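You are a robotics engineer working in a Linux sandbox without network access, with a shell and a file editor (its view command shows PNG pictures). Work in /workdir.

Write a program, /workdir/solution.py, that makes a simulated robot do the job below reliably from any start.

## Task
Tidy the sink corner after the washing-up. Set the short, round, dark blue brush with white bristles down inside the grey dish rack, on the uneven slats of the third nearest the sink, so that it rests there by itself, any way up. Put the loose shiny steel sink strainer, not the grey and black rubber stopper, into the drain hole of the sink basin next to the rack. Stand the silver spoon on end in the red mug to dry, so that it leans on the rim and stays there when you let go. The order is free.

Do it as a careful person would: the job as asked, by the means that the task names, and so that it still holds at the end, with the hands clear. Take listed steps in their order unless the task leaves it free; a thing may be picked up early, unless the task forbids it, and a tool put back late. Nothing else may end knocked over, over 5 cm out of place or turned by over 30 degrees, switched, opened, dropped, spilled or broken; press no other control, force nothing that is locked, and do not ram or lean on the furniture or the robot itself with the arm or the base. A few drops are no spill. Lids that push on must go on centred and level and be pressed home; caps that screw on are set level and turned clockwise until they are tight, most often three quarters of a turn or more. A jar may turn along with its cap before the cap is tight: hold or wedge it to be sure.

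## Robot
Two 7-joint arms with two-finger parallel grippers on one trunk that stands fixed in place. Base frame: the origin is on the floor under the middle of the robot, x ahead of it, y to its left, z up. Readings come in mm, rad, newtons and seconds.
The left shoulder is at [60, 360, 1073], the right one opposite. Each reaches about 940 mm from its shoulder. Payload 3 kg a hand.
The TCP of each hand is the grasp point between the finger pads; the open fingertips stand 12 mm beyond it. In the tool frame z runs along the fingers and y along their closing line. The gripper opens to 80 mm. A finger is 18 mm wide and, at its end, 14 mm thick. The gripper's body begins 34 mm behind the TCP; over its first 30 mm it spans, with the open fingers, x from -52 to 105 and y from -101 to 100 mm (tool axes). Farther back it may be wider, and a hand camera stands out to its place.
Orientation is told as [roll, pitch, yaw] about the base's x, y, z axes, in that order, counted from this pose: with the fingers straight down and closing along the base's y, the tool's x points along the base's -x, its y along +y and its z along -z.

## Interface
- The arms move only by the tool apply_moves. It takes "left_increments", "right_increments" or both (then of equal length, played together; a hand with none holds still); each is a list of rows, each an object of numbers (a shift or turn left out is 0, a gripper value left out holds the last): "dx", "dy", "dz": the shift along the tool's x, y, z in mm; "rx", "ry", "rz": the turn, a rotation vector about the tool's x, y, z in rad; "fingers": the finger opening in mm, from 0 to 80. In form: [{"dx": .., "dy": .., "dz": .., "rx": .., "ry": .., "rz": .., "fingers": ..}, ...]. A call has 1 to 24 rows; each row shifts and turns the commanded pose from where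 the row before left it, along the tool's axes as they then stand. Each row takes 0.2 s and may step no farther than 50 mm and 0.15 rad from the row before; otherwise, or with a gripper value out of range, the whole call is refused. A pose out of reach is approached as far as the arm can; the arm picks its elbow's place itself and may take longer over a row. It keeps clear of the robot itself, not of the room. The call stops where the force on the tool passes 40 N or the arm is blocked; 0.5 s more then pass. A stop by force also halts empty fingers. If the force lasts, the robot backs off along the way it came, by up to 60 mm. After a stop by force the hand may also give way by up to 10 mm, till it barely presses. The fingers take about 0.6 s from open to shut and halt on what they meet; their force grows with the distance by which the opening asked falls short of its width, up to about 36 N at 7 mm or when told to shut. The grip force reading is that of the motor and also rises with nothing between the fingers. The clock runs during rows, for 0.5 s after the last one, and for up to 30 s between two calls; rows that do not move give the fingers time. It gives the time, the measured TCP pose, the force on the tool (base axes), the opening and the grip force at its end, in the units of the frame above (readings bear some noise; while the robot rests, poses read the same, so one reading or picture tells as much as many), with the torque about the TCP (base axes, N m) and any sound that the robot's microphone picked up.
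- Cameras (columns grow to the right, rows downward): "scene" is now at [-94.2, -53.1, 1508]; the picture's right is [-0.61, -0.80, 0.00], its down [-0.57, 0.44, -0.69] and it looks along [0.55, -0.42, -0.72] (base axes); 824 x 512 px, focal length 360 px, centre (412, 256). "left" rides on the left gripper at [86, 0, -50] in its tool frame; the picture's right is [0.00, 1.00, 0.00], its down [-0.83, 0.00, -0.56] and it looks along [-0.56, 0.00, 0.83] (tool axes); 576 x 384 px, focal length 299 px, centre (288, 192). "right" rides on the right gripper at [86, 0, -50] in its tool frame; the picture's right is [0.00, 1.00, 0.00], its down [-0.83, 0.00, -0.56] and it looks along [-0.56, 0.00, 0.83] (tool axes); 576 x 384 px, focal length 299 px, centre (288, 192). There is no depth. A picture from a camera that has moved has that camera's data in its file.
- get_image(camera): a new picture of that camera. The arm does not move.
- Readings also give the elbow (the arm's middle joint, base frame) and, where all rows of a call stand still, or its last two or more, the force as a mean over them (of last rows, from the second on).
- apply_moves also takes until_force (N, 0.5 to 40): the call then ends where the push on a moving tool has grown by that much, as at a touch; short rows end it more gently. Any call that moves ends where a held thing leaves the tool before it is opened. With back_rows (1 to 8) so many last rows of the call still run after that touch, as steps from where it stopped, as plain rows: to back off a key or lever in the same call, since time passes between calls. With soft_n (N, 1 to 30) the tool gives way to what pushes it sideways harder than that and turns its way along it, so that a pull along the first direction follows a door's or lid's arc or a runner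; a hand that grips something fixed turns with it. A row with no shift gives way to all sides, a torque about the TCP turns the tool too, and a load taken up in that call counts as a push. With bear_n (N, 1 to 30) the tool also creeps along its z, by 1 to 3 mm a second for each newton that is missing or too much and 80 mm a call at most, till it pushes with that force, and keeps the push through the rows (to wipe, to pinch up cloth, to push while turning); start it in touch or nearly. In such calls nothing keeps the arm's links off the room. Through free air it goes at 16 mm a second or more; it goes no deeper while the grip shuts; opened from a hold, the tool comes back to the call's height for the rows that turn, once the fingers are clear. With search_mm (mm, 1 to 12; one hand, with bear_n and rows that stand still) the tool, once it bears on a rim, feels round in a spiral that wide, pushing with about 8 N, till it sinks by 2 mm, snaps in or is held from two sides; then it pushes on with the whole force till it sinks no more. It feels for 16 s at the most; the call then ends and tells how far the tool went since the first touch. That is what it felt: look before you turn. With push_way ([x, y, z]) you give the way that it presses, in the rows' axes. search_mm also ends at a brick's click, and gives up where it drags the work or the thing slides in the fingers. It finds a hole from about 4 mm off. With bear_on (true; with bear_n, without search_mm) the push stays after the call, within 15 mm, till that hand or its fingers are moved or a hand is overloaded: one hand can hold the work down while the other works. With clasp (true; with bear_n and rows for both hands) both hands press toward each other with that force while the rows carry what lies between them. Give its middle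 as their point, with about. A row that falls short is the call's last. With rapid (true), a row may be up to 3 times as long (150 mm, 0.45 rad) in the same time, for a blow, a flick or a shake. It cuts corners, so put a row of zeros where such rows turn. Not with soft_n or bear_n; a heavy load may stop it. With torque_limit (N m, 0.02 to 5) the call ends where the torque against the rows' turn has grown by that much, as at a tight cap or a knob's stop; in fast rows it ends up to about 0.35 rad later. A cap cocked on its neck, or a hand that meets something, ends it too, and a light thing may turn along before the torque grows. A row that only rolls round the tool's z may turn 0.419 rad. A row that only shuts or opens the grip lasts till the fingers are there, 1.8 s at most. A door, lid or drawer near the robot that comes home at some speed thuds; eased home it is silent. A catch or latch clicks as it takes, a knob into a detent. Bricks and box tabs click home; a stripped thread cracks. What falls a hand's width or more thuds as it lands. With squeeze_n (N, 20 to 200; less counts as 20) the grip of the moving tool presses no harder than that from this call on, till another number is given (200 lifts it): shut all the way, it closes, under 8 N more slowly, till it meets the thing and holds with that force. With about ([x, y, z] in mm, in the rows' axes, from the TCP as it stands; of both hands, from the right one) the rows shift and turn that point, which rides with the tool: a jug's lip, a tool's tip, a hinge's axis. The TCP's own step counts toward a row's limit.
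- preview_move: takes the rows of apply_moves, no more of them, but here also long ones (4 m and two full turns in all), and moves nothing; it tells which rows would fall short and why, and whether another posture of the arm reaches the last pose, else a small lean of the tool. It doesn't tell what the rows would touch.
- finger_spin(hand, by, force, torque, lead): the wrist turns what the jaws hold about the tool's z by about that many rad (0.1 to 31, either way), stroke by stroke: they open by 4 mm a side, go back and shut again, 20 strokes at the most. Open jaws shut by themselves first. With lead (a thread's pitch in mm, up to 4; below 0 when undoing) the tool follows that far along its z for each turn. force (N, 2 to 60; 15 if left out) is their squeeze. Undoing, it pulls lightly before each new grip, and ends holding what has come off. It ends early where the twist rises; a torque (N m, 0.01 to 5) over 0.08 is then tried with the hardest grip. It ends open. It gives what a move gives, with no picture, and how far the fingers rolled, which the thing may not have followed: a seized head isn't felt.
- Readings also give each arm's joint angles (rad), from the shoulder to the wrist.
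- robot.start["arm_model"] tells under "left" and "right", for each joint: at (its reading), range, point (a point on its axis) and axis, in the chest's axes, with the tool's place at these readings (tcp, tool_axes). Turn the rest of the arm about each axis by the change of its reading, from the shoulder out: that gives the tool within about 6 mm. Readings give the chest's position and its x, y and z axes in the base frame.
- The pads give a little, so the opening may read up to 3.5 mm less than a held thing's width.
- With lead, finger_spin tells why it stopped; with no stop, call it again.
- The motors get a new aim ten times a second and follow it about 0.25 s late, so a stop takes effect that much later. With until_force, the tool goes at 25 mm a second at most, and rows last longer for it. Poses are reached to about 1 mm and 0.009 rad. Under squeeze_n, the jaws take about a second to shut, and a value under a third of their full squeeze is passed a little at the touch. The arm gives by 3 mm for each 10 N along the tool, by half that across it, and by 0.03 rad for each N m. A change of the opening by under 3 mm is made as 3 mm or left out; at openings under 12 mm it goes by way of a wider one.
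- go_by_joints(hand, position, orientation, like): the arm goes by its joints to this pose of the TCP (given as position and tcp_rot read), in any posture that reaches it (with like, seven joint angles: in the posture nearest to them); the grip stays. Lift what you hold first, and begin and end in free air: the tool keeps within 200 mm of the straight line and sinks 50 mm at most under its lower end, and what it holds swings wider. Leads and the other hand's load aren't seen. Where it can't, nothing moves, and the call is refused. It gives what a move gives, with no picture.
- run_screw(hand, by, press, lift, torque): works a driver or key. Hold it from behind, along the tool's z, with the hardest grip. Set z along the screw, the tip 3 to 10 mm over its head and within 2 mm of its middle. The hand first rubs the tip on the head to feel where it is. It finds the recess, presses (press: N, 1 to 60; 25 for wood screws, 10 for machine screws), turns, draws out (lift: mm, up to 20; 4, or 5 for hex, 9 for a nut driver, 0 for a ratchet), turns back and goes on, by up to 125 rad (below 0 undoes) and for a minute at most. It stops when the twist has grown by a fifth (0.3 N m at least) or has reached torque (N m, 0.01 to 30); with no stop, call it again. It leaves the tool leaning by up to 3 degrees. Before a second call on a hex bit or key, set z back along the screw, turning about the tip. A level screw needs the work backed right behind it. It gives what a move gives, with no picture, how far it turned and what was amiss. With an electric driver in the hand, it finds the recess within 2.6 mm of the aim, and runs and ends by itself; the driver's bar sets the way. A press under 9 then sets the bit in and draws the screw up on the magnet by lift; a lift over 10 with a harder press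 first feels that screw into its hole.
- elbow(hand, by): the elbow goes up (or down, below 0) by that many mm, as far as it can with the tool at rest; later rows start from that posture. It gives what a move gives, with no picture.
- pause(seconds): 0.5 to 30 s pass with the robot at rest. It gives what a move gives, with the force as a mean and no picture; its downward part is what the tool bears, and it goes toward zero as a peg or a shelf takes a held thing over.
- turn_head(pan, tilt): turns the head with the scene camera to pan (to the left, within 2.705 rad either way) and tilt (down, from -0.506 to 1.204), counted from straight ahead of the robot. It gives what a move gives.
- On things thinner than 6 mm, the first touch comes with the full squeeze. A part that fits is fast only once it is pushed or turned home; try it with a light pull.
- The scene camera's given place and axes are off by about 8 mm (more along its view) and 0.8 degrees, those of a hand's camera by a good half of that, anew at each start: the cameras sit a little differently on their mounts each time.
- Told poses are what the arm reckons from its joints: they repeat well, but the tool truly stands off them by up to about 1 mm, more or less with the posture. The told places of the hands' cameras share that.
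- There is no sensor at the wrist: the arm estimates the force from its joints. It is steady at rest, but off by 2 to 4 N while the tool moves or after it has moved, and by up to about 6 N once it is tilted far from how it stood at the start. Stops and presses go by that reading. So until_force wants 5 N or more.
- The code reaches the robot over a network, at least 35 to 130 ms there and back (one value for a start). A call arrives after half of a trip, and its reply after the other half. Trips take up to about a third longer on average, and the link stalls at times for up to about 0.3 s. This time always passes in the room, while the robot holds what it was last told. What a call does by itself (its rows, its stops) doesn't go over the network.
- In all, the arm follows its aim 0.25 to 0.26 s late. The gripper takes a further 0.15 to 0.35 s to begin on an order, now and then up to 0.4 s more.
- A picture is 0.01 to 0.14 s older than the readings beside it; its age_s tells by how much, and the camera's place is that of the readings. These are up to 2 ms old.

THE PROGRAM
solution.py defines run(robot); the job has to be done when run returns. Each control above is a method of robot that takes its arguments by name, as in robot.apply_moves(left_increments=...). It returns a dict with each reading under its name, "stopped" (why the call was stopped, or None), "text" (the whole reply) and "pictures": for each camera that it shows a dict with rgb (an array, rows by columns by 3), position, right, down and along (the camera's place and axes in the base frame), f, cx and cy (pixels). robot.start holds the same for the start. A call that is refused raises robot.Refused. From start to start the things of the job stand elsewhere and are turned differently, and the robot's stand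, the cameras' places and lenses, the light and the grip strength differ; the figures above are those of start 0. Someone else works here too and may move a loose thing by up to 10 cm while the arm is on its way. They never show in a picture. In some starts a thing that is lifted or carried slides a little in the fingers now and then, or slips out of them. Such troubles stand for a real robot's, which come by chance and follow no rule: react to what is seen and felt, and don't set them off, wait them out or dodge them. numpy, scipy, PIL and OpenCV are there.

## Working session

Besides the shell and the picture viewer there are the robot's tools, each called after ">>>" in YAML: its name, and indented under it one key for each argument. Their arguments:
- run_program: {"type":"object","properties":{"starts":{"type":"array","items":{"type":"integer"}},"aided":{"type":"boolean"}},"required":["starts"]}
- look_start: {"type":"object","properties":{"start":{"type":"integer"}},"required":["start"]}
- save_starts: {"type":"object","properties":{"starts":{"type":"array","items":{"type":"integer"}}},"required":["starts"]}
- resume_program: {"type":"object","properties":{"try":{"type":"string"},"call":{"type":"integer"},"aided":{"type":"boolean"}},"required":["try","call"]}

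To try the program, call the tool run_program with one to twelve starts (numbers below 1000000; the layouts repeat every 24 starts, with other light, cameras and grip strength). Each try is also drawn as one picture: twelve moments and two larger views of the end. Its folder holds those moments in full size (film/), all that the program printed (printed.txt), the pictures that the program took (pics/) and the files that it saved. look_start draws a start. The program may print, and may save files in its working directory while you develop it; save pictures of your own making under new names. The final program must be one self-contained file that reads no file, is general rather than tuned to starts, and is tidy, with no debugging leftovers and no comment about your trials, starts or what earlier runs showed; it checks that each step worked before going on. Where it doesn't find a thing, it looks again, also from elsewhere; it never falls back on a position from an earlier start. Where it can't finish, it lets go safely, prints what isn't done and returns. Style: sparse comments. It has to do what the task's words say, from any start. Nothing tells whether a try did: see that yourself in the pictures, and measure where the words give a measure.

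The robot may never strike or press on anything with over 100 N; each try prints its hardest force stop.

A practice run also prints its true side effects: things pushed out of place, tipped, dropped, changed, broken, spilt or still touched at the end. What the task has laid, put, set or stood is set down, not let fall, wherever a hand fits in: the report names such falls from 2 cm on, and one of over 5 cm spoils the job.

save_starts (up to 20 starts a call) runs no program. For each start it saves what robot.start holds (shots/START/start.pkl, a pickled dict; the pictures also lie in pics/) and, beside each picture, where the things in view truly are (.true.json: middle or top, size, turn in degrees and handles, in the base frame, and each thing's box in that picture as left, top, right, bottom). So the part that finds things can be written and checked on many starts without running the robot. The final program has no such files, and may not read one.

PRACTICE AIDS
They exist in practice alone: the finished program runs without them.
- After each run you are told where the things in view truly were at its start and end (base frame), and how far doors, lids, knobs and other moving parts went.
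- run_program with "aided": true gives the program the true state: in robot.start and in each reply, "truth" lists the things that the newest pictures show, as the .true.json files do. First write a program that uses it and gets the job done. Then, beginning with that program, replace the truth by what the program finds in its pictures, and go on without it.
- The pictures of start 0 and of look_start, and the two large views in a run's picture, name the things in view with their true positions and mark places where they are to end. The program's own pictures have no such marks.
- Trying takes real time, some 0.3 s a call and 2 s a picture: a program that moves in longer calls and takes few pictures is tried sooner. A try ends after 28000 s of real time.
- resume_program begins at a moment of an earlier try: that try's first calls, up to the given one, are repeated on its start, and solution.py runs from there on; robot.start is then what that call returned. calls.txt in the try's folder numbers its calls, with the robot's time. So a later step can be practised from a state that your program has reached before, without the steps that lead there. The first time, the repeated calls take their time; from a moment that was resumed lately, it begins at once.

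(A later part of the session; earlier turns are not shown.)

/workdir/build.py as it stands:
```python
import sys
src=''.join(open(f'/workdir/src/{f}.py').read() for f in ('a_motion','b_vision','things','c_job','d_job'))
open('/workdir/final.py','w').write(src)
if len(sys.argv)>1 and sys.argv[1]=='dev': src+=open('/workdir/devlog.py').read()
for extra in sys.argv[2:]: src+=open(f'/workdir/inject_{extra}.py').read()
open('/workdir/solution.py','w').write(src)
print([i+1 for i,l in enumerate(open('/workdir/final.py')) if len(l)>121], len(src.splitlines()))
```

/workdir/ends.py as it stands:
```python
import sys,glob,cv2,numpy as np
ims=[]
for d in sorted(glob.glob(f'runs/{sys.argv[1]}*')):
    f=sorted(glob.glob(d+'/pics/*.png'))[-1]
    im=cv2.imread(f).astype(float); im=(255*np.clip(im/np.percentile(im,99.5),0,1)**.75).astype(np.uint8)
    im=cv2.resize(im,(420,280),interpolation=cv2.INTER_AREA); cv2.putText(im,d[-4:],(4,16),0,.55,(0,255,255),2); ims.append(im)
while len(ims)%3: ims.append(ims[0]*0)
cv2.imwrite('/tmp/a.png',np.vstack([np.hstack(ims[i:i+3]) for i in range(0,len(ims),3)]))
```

>>> run_program:
  starts: [1068,1069,1070,1071,1072,1073,1074,1075,1076,1077,1078,1079]

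```text
start 1068: the program ran to its end; ended at 316 s after 190 calls; force stops 0; side effects: none; picture: runs/065_start1068/film.png
truly, at the start (base frame, mm): palm brush middle [817.0, -452.0, 958.0], turned -6.0 degrees; dish rack top [669.0, -136.0, 941.0], turned -90.0 degrees; basket strainer middle [821.0, -545.0, 951.0], turned -89.0 degrees; basket drain hole top [558.0, -499.0, 728.0], turned -90.0 degrees; spoon middle [384.0, 106.0, 919.0], turned 18.0 degrees; pull-down spray head middle [636.0, -519.0, 1147.0], slid to -0.0 (shut 0.0, open 75.0); mug middle [350.0, -155.0, 957.0], turned 52.0 degrees; dish rack middle [689.0, -36.0, 979.0], turned -90.0 degrees; tea towel middle [481.0, 275.0, 913.0], its own corners [[355.0, 365.0, 911.0], [353.0, 359.0, 913.0], [363.0, 360.0, 914.0], [364.0, 363.0, 916.0]], 26% lying open
truly, at the end (base frame, mm): palm brush middle [666.0, -138.0, 971.0], turned 1.0 degrees; dish rack top [669.0, -136.0, 941.0], turned -90.0 degrees; basket strainer middle [558.0, -498.0, 735.0], turned -50.0 degrees; basket drain hole top [558.0, -499.0, 728.0], turned -90.0 degrees; spoon middle [333.0, -143.0, 993.0], turned -80.0 degrees; pull-down spray head middle [636.0, -519.0, 1147.0], slid to -0.0 (shut 0.0, open 75.0)
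truly, parts that move: pull-down spray head slides from 0 (shut) to 75 (open) mm: -0 at the start, -0 to -0 on the way, -0 at the end; brush soap button slides from 0 (shut) to 6 (open) mm: -0 at the start, -0 to -0 on the way, -0 at the end; tap spout turns from -45 (shut) to 48 (open) degrees: -45.1 at the start, -45.1 to -45.1 on the way, -45.1 at the end; tap lever turns from 0 (shut) to 42 (open) degrees: -0 at the start, -0 to -0 on the way, -0 at the end; tap heat knob turns from 0 (shut) to 90 (open) degrees: -0 at the start, -0 to -0 on the way, -0 at the end; left sink cupboard door turns from 0 (shut) to 108 (open) degrees: 0 at the start, 0 to 0 on the way, 0 at the end; pan cupboard door turns from 0 (shut) to 108 (open) degrees: 0 at the start, 0 to 0 on the way, 0 at the end
Done.

start 1069: the program ran to its end; ended at 332 s after 217 calls; force stops 0; side effects: none; picture: runs/065_start1069/film.png
truly, at the start (base frame, mm): palm brush middle [767.0, -551.0, 958.0], turned -6.0 degrees; dish rack top [619.0, -236.0, 941.0], turned -90.0 degrees; basket strainer middle [771.0, -645.0, 951.0], turned -89.0 degrees; basket drain hole top [509.0, -599.0, 728.0], turned -90.0 degrees; spoon middle [301.0, -6.0, 919.0], turned 38.0 degrees; red mug top [286.0, -250.0, 917.0], turned -66.0 degrees; pull-down spray head middle [586.0, -619.0, 1147.0], slid to -0.0 (shut 0.0, open 75.0); mug middle [293.0, -266.0, 957.0], turned -66.0 degrees; tea towel middle [431.0, 175.0, 913.0], its own corners [[305.0, 265.0, 911.0], [303.0, 259.0, 913.0], [313.0, 260.0, 914.0], [314.0, 263.0, 916.0]], 26% lying open; dish rack middle [639.0, -135.0, 979.0], turned -90.0 degrees
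truly, at the end (base frame, mm): palm brush middle [606.0, -235.0, 971.0], turned 0.0 degrees; dish rack top [619.0, -236.0, 941.0], turned -90.0 degrees; basket strainer middle [509.0, -599.0, 735.0], turned -131.0 degrees; basket drain hole top [509.0, -599.0, 728.0], turned -90.0 degrees; spoon middle [301.0, -272.0, 993.0], turned 128.0 degrees; pull-down spray head middle [586.0, -619.0, 1147.0], slid to -0.0 (shut 0.0, open 75.0); mug middle [293.0, -266.0, 957.0], turned -66.0 degrees; tap spout middle [691.0, -721.0, 1252.0], turned to -45.1 degrees (shut -45.0, open 48.0)
truly, parts that move: pull-down spray head slides from 0 (shut) to 75 (open) mm: -0 at the start, -0 to -0 on the way, -0 at the end; tap spout turns from -45 (shut) to 48 (open) degrees: -45.1 at the start, -45.1 to -45.1 on the way, -45.1 at the end; brush soap button slides from 0 (shut) to 6 (open) mm: -0 at the start, -0 to -0 on the way, -0 at the end; tap lever turns from 0 (shut) to 42 (open) degrees: -0 at the start, -0 to -0 on the way, -0 at the end; tap heat knob turns from 0 (shut) to 90 (open) degrees: -0 at the start, -0 to -0 on the way, -0 at the end; left sink cupboard door turns from 0 (shut) to 108 (open) degrees: 0 at the start, 0 to 0 on the way, 0 at the end; spray button slides from 0 (shut) to 2 (open) mm: -0 at the start, -0 to -0 on the way, -0 at the end; pan cupboard door turns from 0 (shut) to 108 (open) degrees: 0 at the start, 0 to 0 on the way, 0 at the end
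strainer: stopped (right hand): the held thing left the tool; the commanded pose is now the measured one
strainer: the strainer has slipped out of the fingers
strainer: the strainer has slipped out of the fingers
Done.

start 1070: the program ran to its end; ended at 323 s after 197 calls; force stops 0; side effects: none; picture: runs/065_start1070/film.png
truly, at the start (base frame, mm): palm brush middle [917.0, -352.0, 958.0], turned -6.0 degrees; dish rack top [769.0, -36.0, 941.0], turned -90.0 degrees; basket strainer middle [921.0, -445.0, 951.0], turned -89.0 degrees; basket drain hole top [659.0, -399.0, 728.0], turned -90.0 degrees; spoon middle [418.0, 243.0, 919.0], turned -93.0 degrees; red mug top [435.0, -34.0, 917.0], turned -87.0 degrees; pull-down spray head middle [736.0, -419.0, 1147.0], slid to -0.0 (shut 0.0, open 75.0); mug middle [436.0, -52.0, 957.0], turned -87.0 degrees; dish rack middle [789.0, 64.0, 979.0], turned -90.0 degrees; tea towel middle [581.0, 375.0, 913.0], its own corners [[455.0, 465.0, 911.0], [453.0, 459.0, 913.0], [463.0, 460.0, 914.0], [464.0, 463.0, 916.0]], 26% lying open; tap spout middle [841.0, -521.0, 1252.0], turned to -45.1 degrees (shut -45.0, open 48.0)
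truly, at the end (base frame, mm): palm brush middle [761.0, -38.0, 971.0], turned 1.0 degrees; dish rack top [769.0, -36.0, 941.0], turned -90.0 degrees; basket strainer middle [659.0, -399.0, 735.0], turned -12.0 degrees; basket drain hole top [659.0, -399.0, 728.0], turned -90.0 degrees; spoon middle [461.0, -42.0, 993.0], turned 165.0 degrees
truly, parts that move: pull-down spray head slides from 0 (shut) to 75 (open) mm: -0 at the start, -0 to -0 on the way, -0 at the end; tap spout turns from -45 (shut) to 48 (open) degrees: -45.1 at the start, -45.1 to -45.1 on the way, -45.1 at the end; brush soap button slides from 0 (shut) to 6 (open) mm: -0 at the start, -0 to -0 on the way, -0 at the end; tap lever turns from 0 (shut) to 42 (open) degrees: -0 at the start, -0 to -0 on the way, -0 at the end; tap heat knob turns from 0 (shut) to 90 (open) degrees: -0 at the start, -0 to -0 on the way, -0 at the end; left sink cupboard door turns from 0 (shut) to 108 (open) degrees: 0 at the start, 0 to 0 on the way, 0 at the end; pan cupboard door turns from 0 (shut) to 108 (open) degrees: 0 at the start, 0 to 0 on the way, 0 at the end
Done.

start 1071: the program ran to its end; ended at 339 s after 219 calls; force stops 0; side effects: none; picture: runs/065_start1071/film.png
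truly, at the start (base frame, mm): palm brush middle [767.0, -502.0, 958.0], turned -6.0 degrees; dish rack top [619.0, -186.0, 941.0], turned -90.0 degrees; basket strainer middle [771.0, -595.0, 951.0], turned -89.0 degrees; basket drain hole top [508.0, -549.0, 728.0], turned -90.0 degrees; spoon middle [336.0, 30.0, 919.0], turned 159.0 degrees; pull-down spray head middle [586.0, -569.0, 1147.0], slid to -0.0 (shut 0.0, open 75.0); tap spout middle [691.0, -671.0, 1252.0], turned to -45.1 degrees (shut -45.0, open 48.0); dish rack middle [639.0, -86.0, 979.0], turned -90.0 degrees; mug middle [260.0, -110.0, 957.0], turned 170.0 degrees; rack cutlery cup middle [812.0, -208.0, 969.0], turned -90.0 degrees; tea towel middle [431.0, 225.0, 913.0], its own corners [[305.0, 315.0, 911.0], [303.0, 309.0, 913.0], [313.0, 310.0, 914.0], [314.0, 313.0, 916.0]], 26% lying open; brush soap button middle [772.0, -454.0, 957.0], slid to -0.0 (shut 0.0, open 6.0)
truly, at the end (base frame, mm): palm brush middle [597.0, -187.0, 971.0], turned 1.0 degrees; dish rack top [619.0, -186.0, 941.0], turned -90.0 degrees; basket strainer middle [507.0, -549.0, 735.0], turned -175.0 degrees; basket drain hole top [508.0, -549.0, 728.0], turned -90.0 degrees; spoon middle [274.0, -87.0, 992.0], turned -79.0 degrees; pull-down spray head middle [586.0, -569.0, 1147.0], slid to -0.0 (shut 0.0, open 75.0); tap spout middle [691.0, -671.0, 1252.0], turned to -45.1 degrees (shut -45.0, open 48.0)
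truly, parts that move: pull-down spray head slides from 0 (shut) to 75 (open) mm: -0 at the start, -0 to -0 on the way, -0 at the end; tap spout turns from -45 (shut) to 48 (open) degrees: -45.1 at the start, -45.1 to -45.1 on the way, -45.1 at the end; brush soap button slides from 0 (shut) to 6 (open) mm: -0 at the start, -0 to -0 on the way, -0 at the end; tap lever turns from 0 (shut) to 42 (open) degrees: -0 at the start, -0 to -0 on the way, -0 at the end; tap heat knob turns from 0 (shut) to 90 (open) degrees: -0 at the start, -0 to -0 on the way, -0 at the end; left sink cupboard door turns from 0 (shut) to 108 (open) degrees: 0 at the start, 0 to 0 on the way, 0 at the end; pan cupboard door turns from 0 (shut) to 108 (open) degrees: 0 at the start, 0 to 0 on the way, 0 at the end
Done.

start 1072: the program ran to its end; ended at 325 s after 207 calls; force stops 0; side effects: none; picture: runs/065_start1072/film.png
truly, at the start (base frame, mm): palm brush middle [767.0, -301.0, 958.0], turned -6.0 degrees; dish rack top [619.0, 14.0, 941.0], turned -90.0 degrees; basket strainer middle [771.0, -395.0, 951.0], turned -89.0 degrees; basket drain hole top [509.0, -349.0, 728.0], turned -90.0 degrees; spoon middle [345.0, 154.0, 919.0], turned 71.0 degrees; pull-down spray head middle [586.0, -369.0, 1147.0], slid to -0.0 (shut 0.0, open 75.0); spray button middle [590.0, -385.0, 1134.0], slid to -0.0 (shut 0.0, open 2.0); tap spout middle [691.0, -471.0, 1252.0], turned to -45.1 degrees (shut -45.0, open 48.0); dish rack middle [639.0, 115.0, 979.0], turned -90.0 degrees; mug middle [299.0, -26.0, 957.0], turned 130.0 degrees; tap lever middle [699.0, -621.0, 990.0], turned to -0.0 degrees (shut 0.0, open 42.0); tap heat knob middle [752.0, -616.0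, 991.0], turned to -0.0 degrees (shut 0.0, open 90.0); ribbed drip mat middle [731.0, -552.0, 923.0], turned -90.0 degrees; brush soap button middle [772.0, -254.0, 957.0], slid to -0.0 (shut 0.0, open 6.0); rack cutlery cup middle [812.0, -8.0, 969.0], turned -90.0 degrees; disposer stopper middle [742.0, -176.0, 930.0], turned -90.0 degrees
truly, at the end (base frame, mm): palm brush middle [596.0, 13.0, 970.0], turned 1.0 degrees; basket strainer middle [510.0, -347.0, 735.0], turned 61.0 degrees; basket drain hole top [509.0, -349.0, 728.0], turned -90.0 degrees; spoon middle [335.0, -51.0, 992.0], turned 155.0 degrees; tea towel middle [431.0, 425.0, 913.0], its own corners [[305.0, 515.0, 911.0], [303.0, 509.0, 913.0], [313.0, 510.0, 914.0], [314.0, 513.0, 916.0]], 26% lying open; pull-down spray head middle [586.0, -369.0, 1147.0], slid to -0.0 (shut 0.0, open 75.0); tap spout middle [691.0, -471.0, 1252.0], turned to -45.1 degrees (shut -45.0, open 48.0)
truly, parts that move: pull-down spray head slides from 0 (shut) to 75 (open) mm: -0 at the start, -0 to -0 on the way, -0 at the end; spray button slides from 0 (shut) to 2 (open) mm: -0 at the start, -0 to -0 on the way, -0 at the end; tap spout turns from -45 (shut) to 48 (open) degrees: -45.1 at the start, -45.1 to -45.1 on the way, -45.1 at the end; tap lever turns from 0 (shut) to 42 (open) degrees: -0 at the start, -0 to -0 on the way, -0 at the end; tap heat knob turns from 0 (shut) to 90 (open) degrees: -0 at the start, -0 to -0 on the way, -0 at the end; brush soap button slides from 0 (shut) to 6 (open) mm: -0 at the start, -0 to -0 on the way, -0 at the end; left sink cupboard door turns from 0 (shut) to 108 (open) degrees: 0 at the start, 0 to 0 on the way, 0 at the end; pan cupboard door turns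 from 0 (shut) to 108 (open) degrees: 0 at the start, 0 to 0 on the way, 0 at the end
Done.

start 1073: the program ran to its end; ended at 384 s after 238 calls; force stops 1, the hardest at 40 N; side effects: none; picture: runs/065_start1073/film.png
truly, at the start (base frame, mm): palm brush middle [867.0, -301.0, 958.0], turned -6.0 degrees; dish rack top [719.0, 14.0, 941.0], turned -90.0 degrees; basket strainer middle [871.0, -395.0, 951.0], turned -89.0 degrees; basket drain hole top [609.0, -349.0, 728.0], turned -90.0 degrees; spoon middle [452.0, 177.0, 919.0], turned -110.0 degrees; pull-down spray head middle [686.0, -369.0, 1147.0], slid to -0.0 (shut 0.0, open 75.0); spray button middle [690.0, -385.0, 1134.0], slid to -0.0 (shut 0.0, open 2.0); tap spout middle [791.0, -471.0, 1252.0], turned to -45.1 degrees (shut -45.0, open 48.0); mug middle [397.0, -17.0, 957.0], turned 93.0 degrees; dish rack middle [739.0, 115.0, 979.0], turned -90.0 degrees; tap lever middle [799.0, -621.0, 990.0], turned to -0.0 degrees (shut 0.0, open 42.0); tap heat knob middle [852.0, -616.0, 991.0], turned to -0.0 degrees (shut 0.0, open 90.0); ribbed drip mat middle [831.0, -552.0, 923.0], turned -90.0 degrees
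truly, at the end (base frame, mm): palm brush middle [722.0, 14.0, 970.0], turned 3.0 degrees; dish rack top [719.0, 14.0, 941.0], turned -90.0 degrees; basket strainer middle [609.0, -351.0, 735.0], turned 15.0 degrees; basket drain hole top [609.0, -349.0, 728.0], turned -90.0 degrees; spoon middle [400.0, -62.0, 993.0], turned 103.0 degrees; tea towel middle [531.0, 425.0, 913.0], its own corners [[405.0, 515.0, 911.0], [403.0, 509.0, 913.0], [413.0, 510.0, 914.0], [414.0, 513.0, 916.0]], 26% lying open
truly, parts that move: pull-down spray head slides from 0 (shut) to 75 (open) mm: -0 at the start, -0 to -0 on the way, -0 at the end; spray button slides from 0 (shut) to 2 (open) mm: -0 at the start, -0 to -0 on the way, -0 at the end; tap spout turns from -45 (shut) to 48 (open) degrees: -45.1 at the start, -45.1 to -45.1 on the way, -45.1 at the end; tap lever turns from 0 (shut) to 42 (open) degrees: -0 at the start, -0 to -0 on the way, -0 at the end; tap heat knob turns from 0 (shut) to 90 (open) degrees: -0 at the start, -0 to -0 on the way, -0 at the end; brush soap button slides from 0 (shut) to 6 (open) mm: -0 at the start, -0 to -0 on the way, -0 at the end; left sink cupboard door turns from 0 (shut) to 108 (open) degrees: 0 at the start, 0 to 0 on the way, 0 at the end; pan cupboard door turns from 0 (shut) to 108 (open) degrees: 0 at the start, 0 to 0 on the way, 0 at the end
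spoon: the fingertips missed the bowl of the spoon
Done.

start 1074: the program ran to its end; ended at 361 s after 220 calls; force stops 0; side effects: basket strainer was let fall 2 cm into its place; picture: runs/065_start1074/film.png
truly, at the start (base frame, mm): palm brush middle [917.0, -352.0, 958.0], turned -6.0 degrees; dish rack top [769.0, -36.0, 941.0], turned -90.0 degrees; basket strainer middle [921.0, -445.0, 951.0], turned -89.0 degrees; basket drain hole top [659.0, -399.0, 728.0], turned -90.0 degrees; spoon middle [481.0, 79.0, 919.0], turned 60.0 degrees; red mug top [446.0, -117.0, 917.0], turned 35.0 degrees; mug middle [461.0, -107.0, 957.0], turned 35.0 degrees; pull-down spray head middle [736.0, -419.0, 1147.0], slid to -0.0 (shut 0.0, open 75.0); dish rack middle [789.0, 64.0, 979.0], turned -90.0 degrees
truly, at the end (base frame, mm): palm brush middle [749.0, -38.0, 971.0], turned 2.0 degrees; basket strainer middle [659.0, -398.0, 735.0], turned -25.0 degrees; basket drain hole top [659.0, -399.0, 728.0], turned -90.0 degrees; spoon middle [469.0, -130.0, 993.0], turned 154.0 degrees
truly, parts that move: pull-down spray head slides from 0 (shut) to 75 (open) mm: -0 at the start, -0 to -0 on the way, -0 at the end; tap spout turns from -45 (shut) to 48 (open) degrees: -45.1 at the start, -45.1 to -45.1 on the way, -45.1 at the end; brush soap button slides from 0 (shut) to 6 (open) mm: -0 at the start, -0 to -0 on the way, -0 at the end; tap lever turns from 0 (shut) to 42 (open) degrees: -0 at the start, -0 to -0 on the way, -0 at the end; tap heat knob turns from 0 (shut) to 90 (open) degrees: -0 at the start, -0 to -0 on the way, -0 at the end; left sink cupboard door turns from 0 (shut) to 108 (open) degrees: 0 at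 the start, 0 to 0 on the way, 0 at the end; pan cupboard door turns from 0 (shut) to 108 (open) degrees: 0 at the start, 0 to 0 on the way, 0 at the end
spoon: the spoon is not where it was
Done.

start 1075: the program ran to its end; ended at 319 s after 204 calls; force stops 0; side effects: none; picture: runs/065_start1075/film.png
truly, at the start (base frame, mm): palm brush middle [767.0, -501.0, 958.0], turned -6.0 degrees; dish rack top [619.0, -186.0, 941.0], turned -90.0 degrees; basket strainer middle [771.0, -595.0, 951.0], turned -89.0 degrees; basket drain hole top [509.0, -549.0, 728.0], turned -90.0 degrees; spoon middle [313.0, -4.0, 919.0], turned 72.0 degrees; pull-down spray head middle [586.0, -569.0, 1147.0], slid to -0.0 (shut 0.0, open 75.0); mug middle [315.0, -207.0, 957.0], turned -172.0 degrees; dish rack middle [639.0, -85.0, 979.0], turned -90.0 degrees; tap spout middle [691.0, -671.0, 1252.0], turned to -45.1 degrees (shut -45.0, open 48.0)
truly, at the end (base frame, mm): palm brush middle [614.0, -186.0, 971.0], turned 1.0 degrees; dish rack top [619.0, -186.0, 941.0], turned -90.0 degrees; basket strainer middle [508.0, -548.0, 735.0], turned -64.0 degrees; basket drain hole top [509.0, -549.0, 728.0], turned -90.0 degrees; spoon middle [353.0, -221.0, 992.0], turned 140.0 degrees; pull-down spray head middle [586.0, -569.0, 1147.0], slid to -0.0 (shut 0.0, open 75.0); tap spout middle [691.0, -671.0, 1252.0], turned to -45.1 degrees (shut -45.0, open 48.0)
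truly, parts that move: pull-down spray head slides from 0 (shut) to 75 (open) mm: -0 at the start, -0 to -0 on the way, -0 at the end; tap spout turns from -45 (shut) to 48 (open) degrees: -45.1 at the start, -45.1 to -45.1 on the way, -45.1 at the end; brush soap button slides from 0 (shut) to 6 (open) mm: -0 at the start, -0 to -0 on the way, -0 at the end; tap lever turns from 0 (shut) to 42 (open) degrees: -0 at the start, -0 to -0 on the way, -0 at the end; tap heat knob turns from 0 (shut) to 90 (open) degrees: -0 at the start, -0 to -0 on the way, -0 at the end; left sink cupboard door turns from 0 (shut) to 108 (open) degrees: 0 at the start, 0 to 0 on the way, 0 at the end; pan cupboard door turns from 0 (shut) to 108 (open) degrees: 0 at the start, 0 to 0 on the way, 0 at the end
strainer: the strainer has slipped out of the fingers
Done.

start 1076: the program ran to its end; ended at 391 s after 239 calls; force stops 0; side effects: none; picture: runs/065_start1076/film.png
truly, at the start (base frame, mm): palm brush middle [767.0, -302.0, 958.0], turned -6.0 degrees; dish rack top [619.0, 14.0, 941.0], turned -90.0 degrees; basket strainer middle [771.0, -395.0, 951.0], turned -89.0 degrees; basket drain hole top [509.0, -349.0, 728.0], turned -90.0 degrees; spoon middle [305.0, 212.0, 919.0], turned 82.0 degrees; pull-down spray head middle [586.0, -369.0, 1147.0], slid to -0.0 (shut 0.0, open 75.0); tap spout middle [691.0, -471.0, 1252.0], turned to -45.1 degrees (shut -45.0, open 48.0); dish rack middle [639.0, 114.0, 979.0], turned -90.0 degrees; mug middle [291.0, -49.0, 957.0], turned 76.0 degrees; rack cutlery cup middle [812.0, -8.0, 969.0], turned -90.0 degrees; brush soap button middle [772.0, -254.0, 957.0], slid to -0.0 (shut 0.0, open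 6.0); disposer stopper middle [742.0, -176.0, 930.0], turned -90.0 degrees; tap lever middle [699.0, -621.0, 990.0], turned to -0.0 degrees (shut 0.0, open 42.0); ribbed drip mat middle [731.0, -552.0, 923.0], turned -90.0 degrees; tap heat knob middle [752.0, -616.0, 991.0], turned to -0.0 degrees (shut 0.0, open 90.0)
truly, at the end (base frame, mm): palm brush middle [601.0, 10.0, 971.0], turned 2.0 degrees; basket strainer middle [510.0, -349.0, 735.0], turned -83.0 degrees; basket drain hole top [509.0, -349.0, 728.0], turned -90.0 degrees; spoon middle [286.0, -93.0, 993.0], turned 91.0 degrees; tea towel middle [431.0, 425.0, 913.0], its own corners [[305.0, 515.0, 911.0], [303.0, 509.0, 913.0], [313.0, 510.0, 914.0], [314.0, 513.0, 916.0]], 26% lying open; pull-down spray head middle [586.0, -369.0, 1147.0], slid to -0.0 (shut 0.0, open 75.0); tap spout middle [691.0, -471.0, 1252.0], turned to -45.1 degrees (shut -45.0, open 48.0)
truly, parts that move: pull-down spray head slides from 0 (shut) to 75 (open) mm: -0 at the start, -0 to -0 on the way, -0 at the end; tap spout turns from -45 (shut) to 48 (open) degrees: -45.1 at the start, -45.1 to -45.1 on the way, -45.1 at the end; brush soap button slides from 0 (shut) to 6 (open) mm: -0 at the start, -0 to -0 on the way, -0 at the end; tap lever turns from 0 (shut) to 42 (open) degrees: -0 at the start, -0 to -0 on the way, -0 at the end; tap heat knob turns from 0 (shut) to 90 (open) degrees: -0 at the start, -0 to -0 on the way, -0 at the end; left sink cupboard door turns from 0 (shut) to 108 (open) degrees: 0 at the start, 0 to 0 on the way, 0 at the end; pan cupboard door turns from 0 (shut) to 108 (open) degrees: 0 at the start, 0 to 0 on the way, 0 at the end
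strainer: stopped (right hand): the held thing left the tool; the commanded pose is now the measured one
strainer: the strainer has slipped out of the fingers
Done.

start 1077: the program ran to its end; ended at 334 s after 216 calls; force stops 0; side effects: none; picture: runs/065_start1077/film.png
truly, at the start (base frame, mm): palm brush middle [767.0, -301.0, 958.0], turned -6.0 degrees; dish rack top [619.0, 14.0, 941.0], turned -90.0 degrees; basket strainer middle [771.0, -395.0, 951.0], turned -89.0 degrees; basket drain hole top [509.0, -349.0, 728.0], turned -90.0 degrees; spoon middle [320.0, 119.0, 919.0], turned 134.0 degrees; pull-down spray head middle [586.0, -369.0, 1147.0], slid to -0.0 (shut 0.0, open 75.0); spray button middle [590.0, -385.0, 1134.0], slid to -0.0 (shut 0.0, open 2.0); dish rack middle [639.0, 115.0, 979.0], turned -90.0 degrees; tap spout middle [691.0, -471.0, 1252.0], turned to -45.1 degrees (shut -45.0, open 48.0); mug middle [320.0, -48.0, 957.0], turned -90.0 degrees; rack cutlery cup middle [812.0, -8.0, 969.0], turned -90.0 degrees; disposer stopper middle [742.0, -176.0, 930.0], turned -90.0 degrees
truly, at the end (base frame, mm): palm brush middle [593.0, 12.0, 971.0], turned 1.0 degrees; basket strainer middle [510.0, -350.0, 735.0], turned 20.0 degrees; basket drain hole top [509.0, -349.0, 728.0], turned -90.0 degrees; spoon middle [307.0, -53.0, 992.0], turned 62.0 degrees; tea towel middle [431.0, 425.0, 913.0], its own corners [[305.0, 515.0, 911.0], [303.0, 509.0, 913.0], [313.0, 510.0, 914.0], [314.0, 513.0, 916.0]], 26% lying open; pull-down spray head middle [586.0, -369.0, 1147.0], slid to -0.0 (shut 0.0, open 75.0); tap spout middle [691.0, -471.0, 1252.0], turned to -45.1 degrees (shut -45.0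, open 48.0)
truly, parts that move: pull-down spray head slides from 0 (shut) to 75 (open) mm: -0 at the start, -0 to -0 on the way, -0 at the end; spray button slides from 0 (shut) to 2 (open) mm: -0 at the start, -0 to -0 on the way, -0 at the end; tap spout turns from -45 (shut) to 48 (open) degrees: -45.1 at the start, -45.1 to -45.1 on the way, -45.1 at the end; tap lever turns from 0 (shut) to 42 (open) degrees: -0 at the start, -0 to -0 on the way, -0 at the end; brush soap button slides from 0 (shut) to 6 (open) mm: -0 at the start, -0 to -0 on the way, -0 at the end; tap heat knob turns from 0 (shut) to 90 (open) degrees: -0 at the start, -0 to -0 on the way, -0 at the end; left sink cupboard door turns from 0 (shut) to 108 (open) degrees: 0 at the start, 0 to 0 on the way, 0 at the end; pan cupboard door turns from 0 (shut) to 108 (open) degrees: 0 at the start, 0 to 0 on the way, 0 at the end
Done.

start 1078: the program ran to its end; ended at 514 s after 306 calls; force stops 0; side effects: none; picture: runs/065_start1078/film.png
truly, at the start (base frame, mm): palm brush middle [817.0, -452.0, 958.0], turned -6.0 degrees; dish rack top [669.0, -136.0, 941.0], turned -90.0 degrees; basket strainer middle [821.0, -545.0, 951.0], turned -89.0 degrees; basket drain hole top [558.0, -499.0, 728.0], turned -90.0 degrees; spoon middle [375.0, -13.0, 919.0], turned 146.0 degrees; pull-down spray head middle [636.0, -519.0, 1147.0], slid to -0.0 (shut 0.0, open 75.0); spray button middle [640.0, -535.0, 1134.0], slid to -0.0 (shut 0.0, open 2.0); mug middle [336.0, -170.0, 957.0], turned -99.0 degrees; tap spout middle [741.0, -621.0, 1252.0], turned to -45.1 degrees (shut -45.0, open 48.0); dish rack middle [689.0, -36.0, 979.0], turned -90.0 degrees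; tea towel middle [481.0, 275.0, 913.0], its own corners [[355.0, 365.0, 911.0], [353.0, 359.0, 913.0], [363.0, 360.0, 914.0], [364.0, 363.0, 916.0]], 26% lying open; tap lever middle [749.0, -771.0, 990.0], turned to -0.0 degrees (shut 0.0, open 42.0)
truly, at the end (base frame, mm): palm brush middle [647.0, -137.0, 971.0], turned 0.0 degrees; basket strainer middle [560.0, -499.0, 735.0], turned 117.0 degrees; basket drain hole top [558.0, -499.0, 728.0], turned -90.0 degrees; spoon middle [330.0, -127.0, 992.0], turned -64.0 degrees; pull-down spray head middle [636.0, -519.0, 1147.0], slid to -0.0 (shut 0.0, open 75.0)
truly, parts that move: pull-down spray head slides from 0 (shut) to 75 (open) mm: -0 at the start, -0 to -0 on the way, -0 at the end; spray button slides from 0 (shut) to 2 (open) mm: -0 at the start, -0 to -0 on the way, -0 at the end; tap spout turns from -45 (shut) to 48 (open) degrees: -45.1 at the start, -45.1 to -45.1 on the way, -45.1 at the end; tap lever turns from 0 (shut) to 42 (open) degrees: -0 at the start, -0 to -0 on the way, -0 at the end; brush soap button slides from 0 (shut) to 6 (open) mm: -0 at the start, -0 to -0 on the way, -0 at the end; tap heat knob turns from 0 (shut) to 90 (open) degrees: -0 at the start, -0 to -0 on the way, -0 at the end; left sink cupboard door turns from 0 (shut) to 108 (open) degrees: 0 at the start, 0 to 0 on the way, 0 at the end; pan cupboard door turns from 0 (shut) to 108 (open) degrees: 0 at the start, 0 to 0 on the way, 0 at the end
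strainer: the strainer has slipped out of the fingers
spoon: stopped (right hand): the held thing left the tool; the commanded pose is now the measured one
spoon: the spoon has slipped out of the fingers
Done.

start 1079: the program ran to its end; ended at 342 s after 210 calls; force stops 0; side effects: none; picture: runs/065_start1079/film.png
truly, at the start (base frame, mm): palm brush middle [817.0, -151.0, 958.0], turned -6.0 degrees; dish rack top [669.0, 164.0, 941.0], turned -90.0 degrees; basket strainer middle [821.0, -245.0, 951.0], turned -89.0 degrees; basket drain hole top [559.0, -199.0, 728.0], turned -90.0 degrees; spoon middle [343.0, 261.0, 919.0], turned 178.0 degrees; spray button middle [640.0, -235.0, 1134.0], slid to -0.0 (shut 0.0, open 2.0); pull-down spray head middle [636.0, -219.0, 1147.0], slid to -0.0 (shut 0.0, open 75.0); tap spout middle [741.0, -321.0, 1252.0], turned to -45.1 degrees (shut -45.0, open 48.0); dish rack middle [689.0, 265.0, 979.0], turned -90.0 degrees; mug middle [376.0, 94.0, 957.0], turned 168.0 degrees; tap lever middle [749.0, -471.0, 990.0], turned to -0.0 degrees (shut 0.0, open 42.0); tap heat knob middle [802.0, -466.0, 991.0], turned to -0.0 degrees (shut 0.0, open 90.0); ribbed drip mat middle [781.0, -402.0, 923.0], turned -90.0 degrees; rack cutlery cup middle [862.0, 142.0, 969.0], turned -90.0 degrees; brush soap button middle [822.0, -104.0, 957.0], slid to -0.0 (shut 0.0, open 6.0); disposer stopper middle [792.0, -26.0, 930.0], turned -90.0 degrees
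truly, at the end (base frame, mm): palm brush middle [674.0, 159.0, 971.0], turned 8.0 degrees; dish rack top [669.0, 164.0, 941.0], turned -90.0 degrees; basket strainer middle [560.0, -199.0, 735.0], turned -1.0 degrees; basket drain hole top [559.0, -199.0, 728.0], turned -90.0 degrees; spoon middle [420.0, 83.0, 992.0], turned 165.0 degrees; tea towel middle [481.0, 575.0, 913.0], its own corners [[355.0, 665.0, 911.0], [353.0, 659.0, 913.0], [363.0, 660.0, 914.0], [364.0, 663.0, 916.0]], 26% lying open
truly, parts that move: spray button slides from 0 (shut) to 2 (open) mm: -0 at the start, -0 to -0 on the way, -0 at the end; pull-down spray head slides from 0 (shut) to 75 (open) mm: -0 at the start, -0 to -0 on the way, -0 at the end; tap spout turns from -45 (shut) to 48 (open) degrees: -45.1 at the start, -45.1 to -45.1 on the way, -45.1 at the end; tap lever turns from 0 (shut) to 42 (open) degrees: -0 at the start, -0 to -0 on the way, -0 at the end; tap heat knob turns from 0 (shut) to 90 (open) degrees: -0 at the start, -0 to -0 on the way, -0 at the end; brush soap button slides from 0 (shut) to 6 (open) mm: -0 at the start, -0 to -0 on the way, -0 at the end; left sink cupboard door turns from 0 (shut) to 108 (open) degrees: 0 at the start, 0 to 0 on the way, 0 at the end; pan cupboard door turns from 0 (shut) to 108 (open) degrees: 0 at the start, 0 to 0 on the way, 0 at the end
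Done.
```

```bash
cd /workdir && cp solution.py solution_065.py && rm -rf src_065 && cp -r src src_065 && python ends.py 065; grep -n -i "stop" runs/065_start1073/calls.txt | head; sed -n 95,150p runs/065_start1074/calls.txt; ls runs/065_start1074/pics | grep png | tr '\n' ' '
```

```text
95 149.4 s apply_moves
96 151.0 s apply_moves
97 153.6 s apply_moves
98 155.5 s apply_moves
99 157.6 s go_by_joints
100 159.4 s go_by_joints
101 160.3 s go_by_joints
102 160.4 s get_image
103 163.1 s go_by_joints
104 164.0 s go_by_joints
105 164.1 s get_image
106 168.5 s go_by_joints
107 169.7 s go_by_joints
108 171.4 s go_by_joints
109 172.9 s go_by_joints
110 172.9 s get_image
111 174.8 s go_by_joints
112 174.8 s get_image
113 179.2 s go_by_joints
114 180.1 s go_by_joints
115 180.2 s get_image
116 182.0 s go_by_joints
117 182.0 s get_image
118 184.9 s go_by_joints
119 186.8 s go_by_joints
120 188.0 s turn_head
121 188.1 s get_image
122 195.8 s go_by_joints
123 197.3 s go_by_joints
124 197.3 s get_image
125 199.7 s go_by_joints
126 200.8 s go_by_joints
127 200.8 s get_image
128 203.2 s go_by_joints
129 203.2 s get_image
130 205.9 s apply_moves
131 207.9 s go_by_joints
132 209.1 s go_by_joints
133 209.1 s get_image
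134 210.7 s apply_moves
135 210.8 s get_image
136 212.8 s apply_moves
137 214.0 s go_by_joints
138 214.0 s get_image
139 216.8 s go_by_joints
140 217.7 s go_by_joints
141 217.7 s get_image
142 222.0 s go_by_joints
143 223.8 s go_by_joints
144 225.7 s go_by_joints
145 225.7 s get_image
146 228.1 s go_by_joints
147 228.9 s go_by_joints
148 229.0 s get_image
149 233.5 s go_by_joints
150 233.6 s get_image
000_left.png 000_right.png 000_scene.png 003_scene.png 005_scene.png 007_scene.png 011_right.png 013_right.png 017_right.png 023_right.png 027_right.png 032_right.png 034_right.png 038_right.png 040_right.png 043_right.png 046_right.png 051_right.png 053_right.png 071_right.png 075_right.png 080_right.png 083_right.png 093_right.png 095_right.png 101_right.png 111_right.png 113_right.png 124_right.png 127_right.png 133_right.png 135_right.png 139_right.png 141_right.png 145_scene.png 148_left.png 152_left.png 154_left.png 158_left.png 161_left.png 164_left.png 167_left.png 172_left.png 175_left.png 177_left.png 180_left.png 185_scene.png 192_right.png 194_right.png 202_right.png 204_right.png 206_right.png 209_right.png 213_scene.png 217_left.png 219_left.png 226_left.png 231_left.png 232_scene.png 234_left.png 235_scene.png 238_scene.png 245_left.png 249_left.png 
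```

View /tmp/a.png

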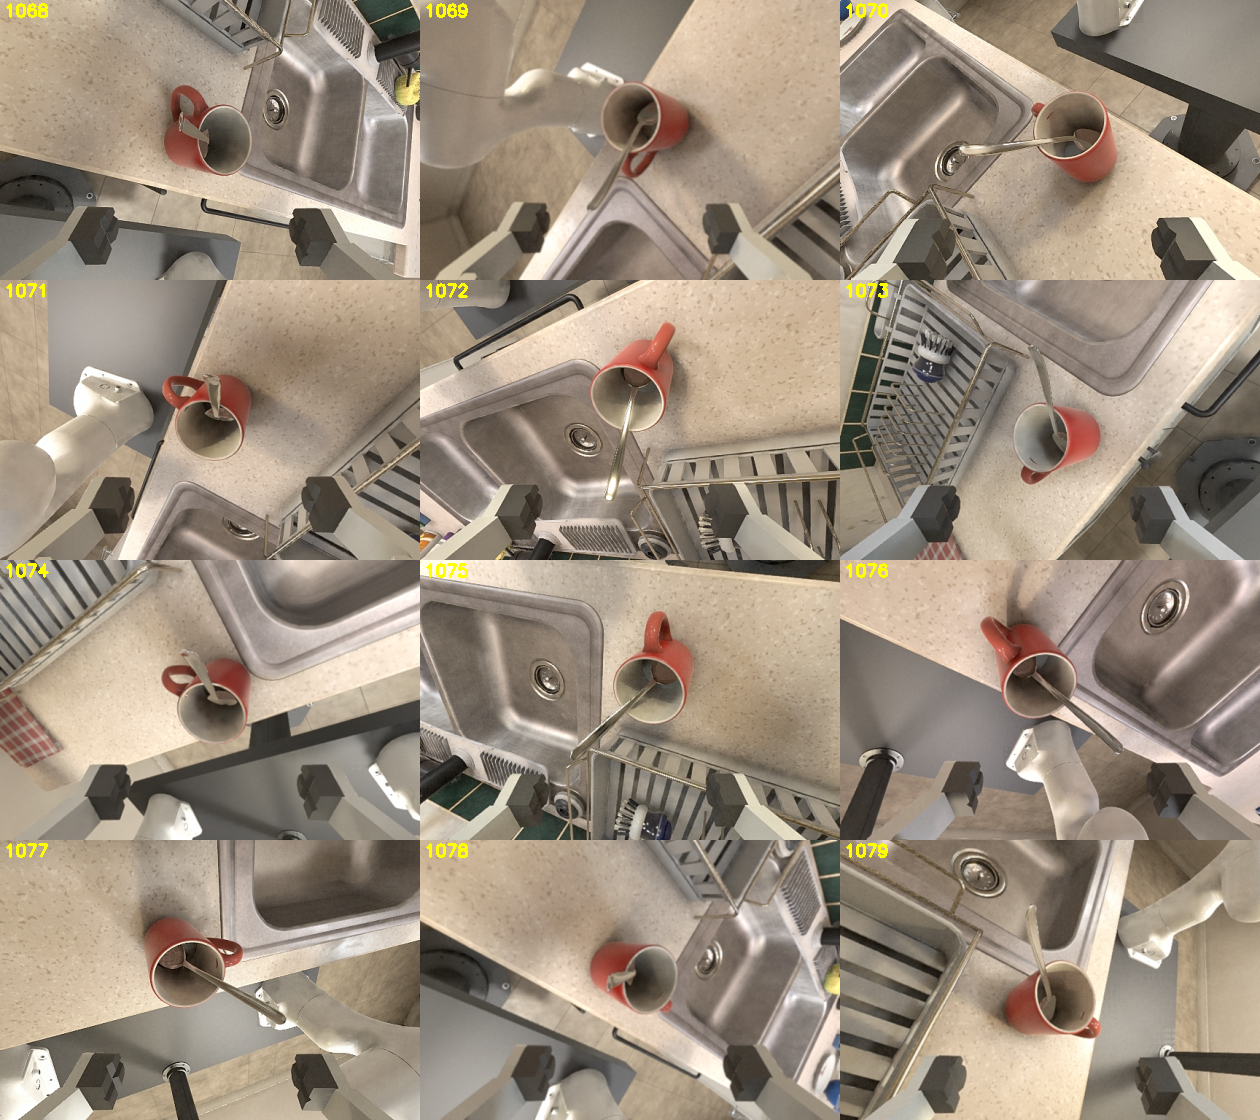

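```bash
cd /workdir && sed -n 120,200p runs/065_start1073/calls.txt | awk '{printf "%s %s %s | ", $1,$2,$4}'; echo; ls runs/065_start1073/pics | grep png | tr '\n' ' '; echo; sed -n 60,104p runs/065_start1074/calls.txt | awk '{printf "%s %s %s | ", $1,$2,$4}'; cat sheet.py
```

```text
120 191.5 apply_moves | 121 191.5 get_image | 122 195.4 go_by_joints | 123 196.7 go_by_joints | 124 197.7 go_by_joints | 125 198.7 go_by_joints | 126 199.6 go_by_joints | 127 199.7 get_image | 128 201.7 apply_moves | 129 201.7 get_image | 130 204.9 apply_moves | 131 207.4 apply_moves | 132 208.7 apply_moves | 133 211.5 apply_moves | 134 213.2 apply_moves | 135 214.8 go_by_joints | 136 215.8 go_by_joints | 137 217.1 go_by_joints | 138 217.2 get_image | 139 220.0 go_by_joints | 140 221.0 go_by_joints | 141 221.1 get_image | 142 226.2 go_by_joints | 143 228.4 go_by_joints | 144 230.3 go_by_joints | 145 231.5 go_by_joints | 146 232.4 go_by_joints | 147 234.4 go_by_joints | 148 235.9 go_by_joints | 149 236.9 go_by_joints | 150 237.0 get_image | 151 238.7 go_by_joints | 152 238.7 get_image | 153 243.0 go_by_joints | 154 243.9 go_by_joints | 155 244.0 get_image | 156 245.7 go_by_joints | 157 245.8 get_image | 158 248.6 go_by_joints | 159 250.6 go_by_joints | 160 252.1 go_by_joints | 161 253.0 go_by_joints | 162 254.2 turn_head | 163 254.2 get_image | 164 270.2 go_by_joints | 165 271.7 go_by_joints | 166 271.7 get_image | 167 273.8 go_by_joints | 168 274.6 go_by_joints | 169 274.7 get_image | 170 276.3 go_by_joints | 171 277.3 go_by_joints | 172 277.4 get_image | 173 279.8 apply_moves | 174 282.1 go_by_joints | 175 282.9 go_by_joints | 176 283.0 get_image | 177 284.6 apply_moves | 178 284.7 get_image | 179 290.1 apply_moves | 180 291.7 apply_moves | 181 293.8 apply_moves | 182 295.3 go_by_joints |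 183 296.6 go_by_joints | 184 296.7 get_image | 185 299.3 go_by_joints | 186 299.3 get_image | 187 304.5 go_by_joints | 188 305.8 go_by_joints | 189 306.7 go_by_joints | 190 306.7 get_image | 191 308.2 go_by_joints | 192 309.3 go_by_joints | 193 309.4 get_image | 194 314.0 go_by_joints | 195 314.0 get_image | 196 315.9 go_by_joints | 197 315.9 get_image | 198 318.6 go_by_joints | 199 320.4 go_by_joints | 200 321.4 turn_head | 
000_left.png 000_right.png 000_scene.png 003_scene.png 005_scene.png 007_scene.png 010_right.png 013_right.png 016_right.png 021_right.png 025_right.png 035_right.png 038_right.png 042_right.png 044_right.png 047_right.png 050_right.png 054_right.png 056_right.png 075_right.png 078_right.png 082_right.png 085_right.png 092_right.png 095_right.png 101_right.png 109_right.png 111_right.png 122_right.png 127_right.png 137_right.png 139_right.png 145_right.png 152_right.png 154_right.png 164_right.png 168_right.png 178_right.png 180_right.png 183_right.png 186_right.png 192_scene.png 196_left.png 199_left.png 202_left.png 206_left.png 209_left.png 215_left.png 217_left.png 222_left.png 225_left.png 227_left.png 229_left.png 234_scene.png 238_left.png 240_left.png 247_left.png 252_left.png 253_scene.png 255_left.png 256_scene.png 259_scene.png 266_left.png 269_left.png 
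60 99.2 go_by_joints | 61 99.2 get_image | 62 102.3 go_by_joints | 63 104.2 go_by_joints | 64 105.1 go_by_joints | 65 105.2 get_image | 66 107.5 go_by_joints | 67 108.9 go_by_joints | 68 109.0 get_image | 69 114.3 apply_moves | 70 116.3 go_by_joints | 71 118.0 go_by_joints | 72 119.5 go_by_joints | 73 121.0 go_by_joints | 74 122.4 go_by_joints | 75 123.2 go_by_joints | 76 123.3 get_image | 77 124.7 apply_moves | 78 124.8 get_image | 79 127.7 apply_moves | 80 129.2 apply_moves | 81 130.2 apply_moves | 82 131.9 apply_moves | 83 131.9 get_image | 84 135.6 go_by_joints | 85 137.1 go_by_joints | 86 138.6 go_by_joints | 87 139.8 go_by_joints | 88 140.9 go_by_joints | 89 142.0 go_by_joints | 90 142.8 go_by_joints | 91 142.9 get_image | 92 144.9 apply_moves | 93 145.0 get_image | 94 148.2 apply_moves | 95 149.4 apply_moves | 96 151.0 apply_moves | 97 153.6 apply_moves | 98 155.5 apply_moves | 99 157.6 go_by_joints | 100 159.4 go_by_joints | 101 160.3 go_by_joints | 102 160.4 get_image | 103 163.1 go_by_joints | 104 164.0 go_by_joints | import sys,cv2,numpy as np,glob
def sheet(fs,out='/tmp/a.png',cols=3,flip=True,scale=1):
    ims=[]
    for f in fs:
        im=cv2.imread(f)
        if 'scene' in f: im=cv2.resize(im,(576,384),interpolation=cv2.INTER_AREA)
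        elif flip: im=im[::-1,::-1].copy()
        if scale!=1: im=cv2.resize(im,None,fx=scale,fy=scale,interpolation=cv2.INTER_CUBIC)
        cv2.putText(im,f.split('/')[-1][:-4],(5,15),0,0.5,(0,255,0),1)
        ims.append(im)
    while len(ims)%cols: ims.append(ims[0]*0)
    cv2.imwrite(out,np.vstack([np.hstack(ims[i:i+cols]) for i in range(0,len(ims),cols)]))
if __name__=='__main__':
    sheet(sys.argv[2:],cols=int(sys.argv[1]))
```

```bash
cd /workdir && python sheet.py 3 runs/065_start1073/pics/{202_left,206_left,209_left,215_left,217_left,222_left}.png runs/065_start1074/pics/{101_right,111_right,113_right}.png
```

```text
(no output)
```

View /tmp/a.png

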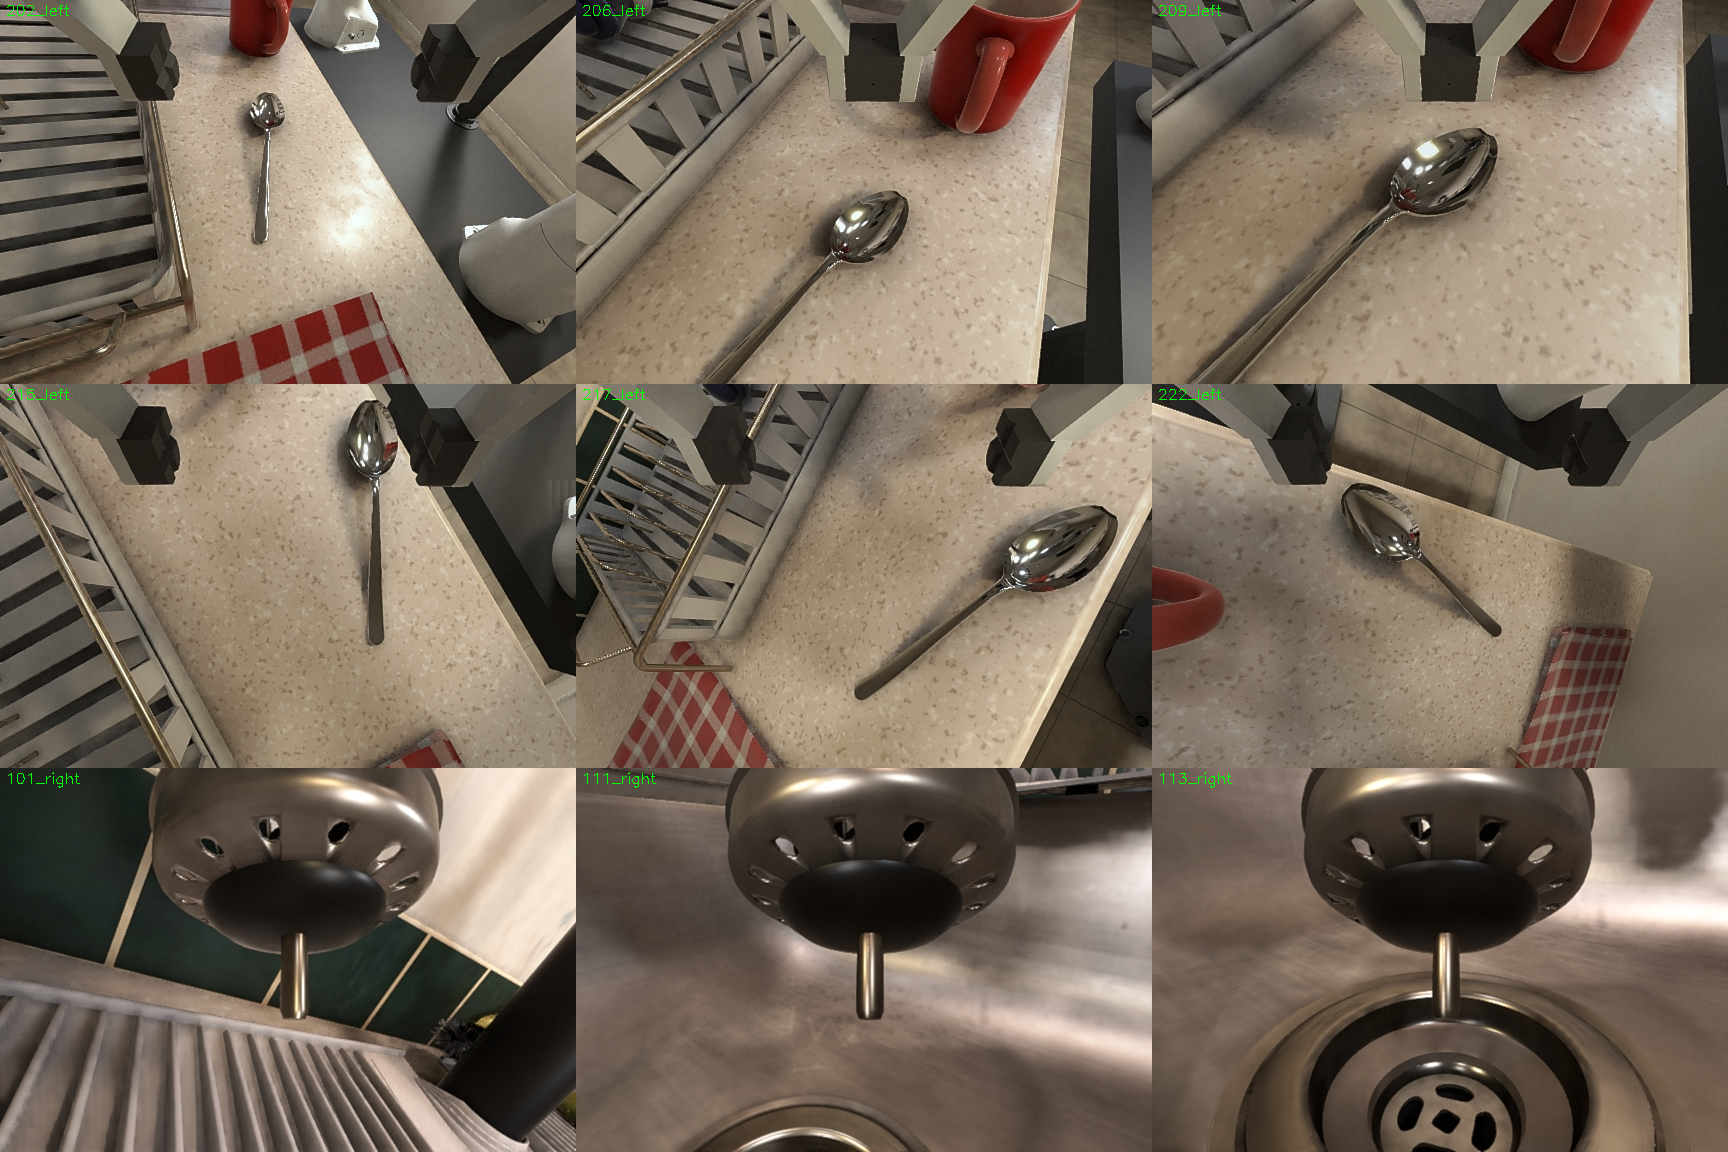

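```bash
cd /workdir && python build.py dev
```

```text
[] 1917
```

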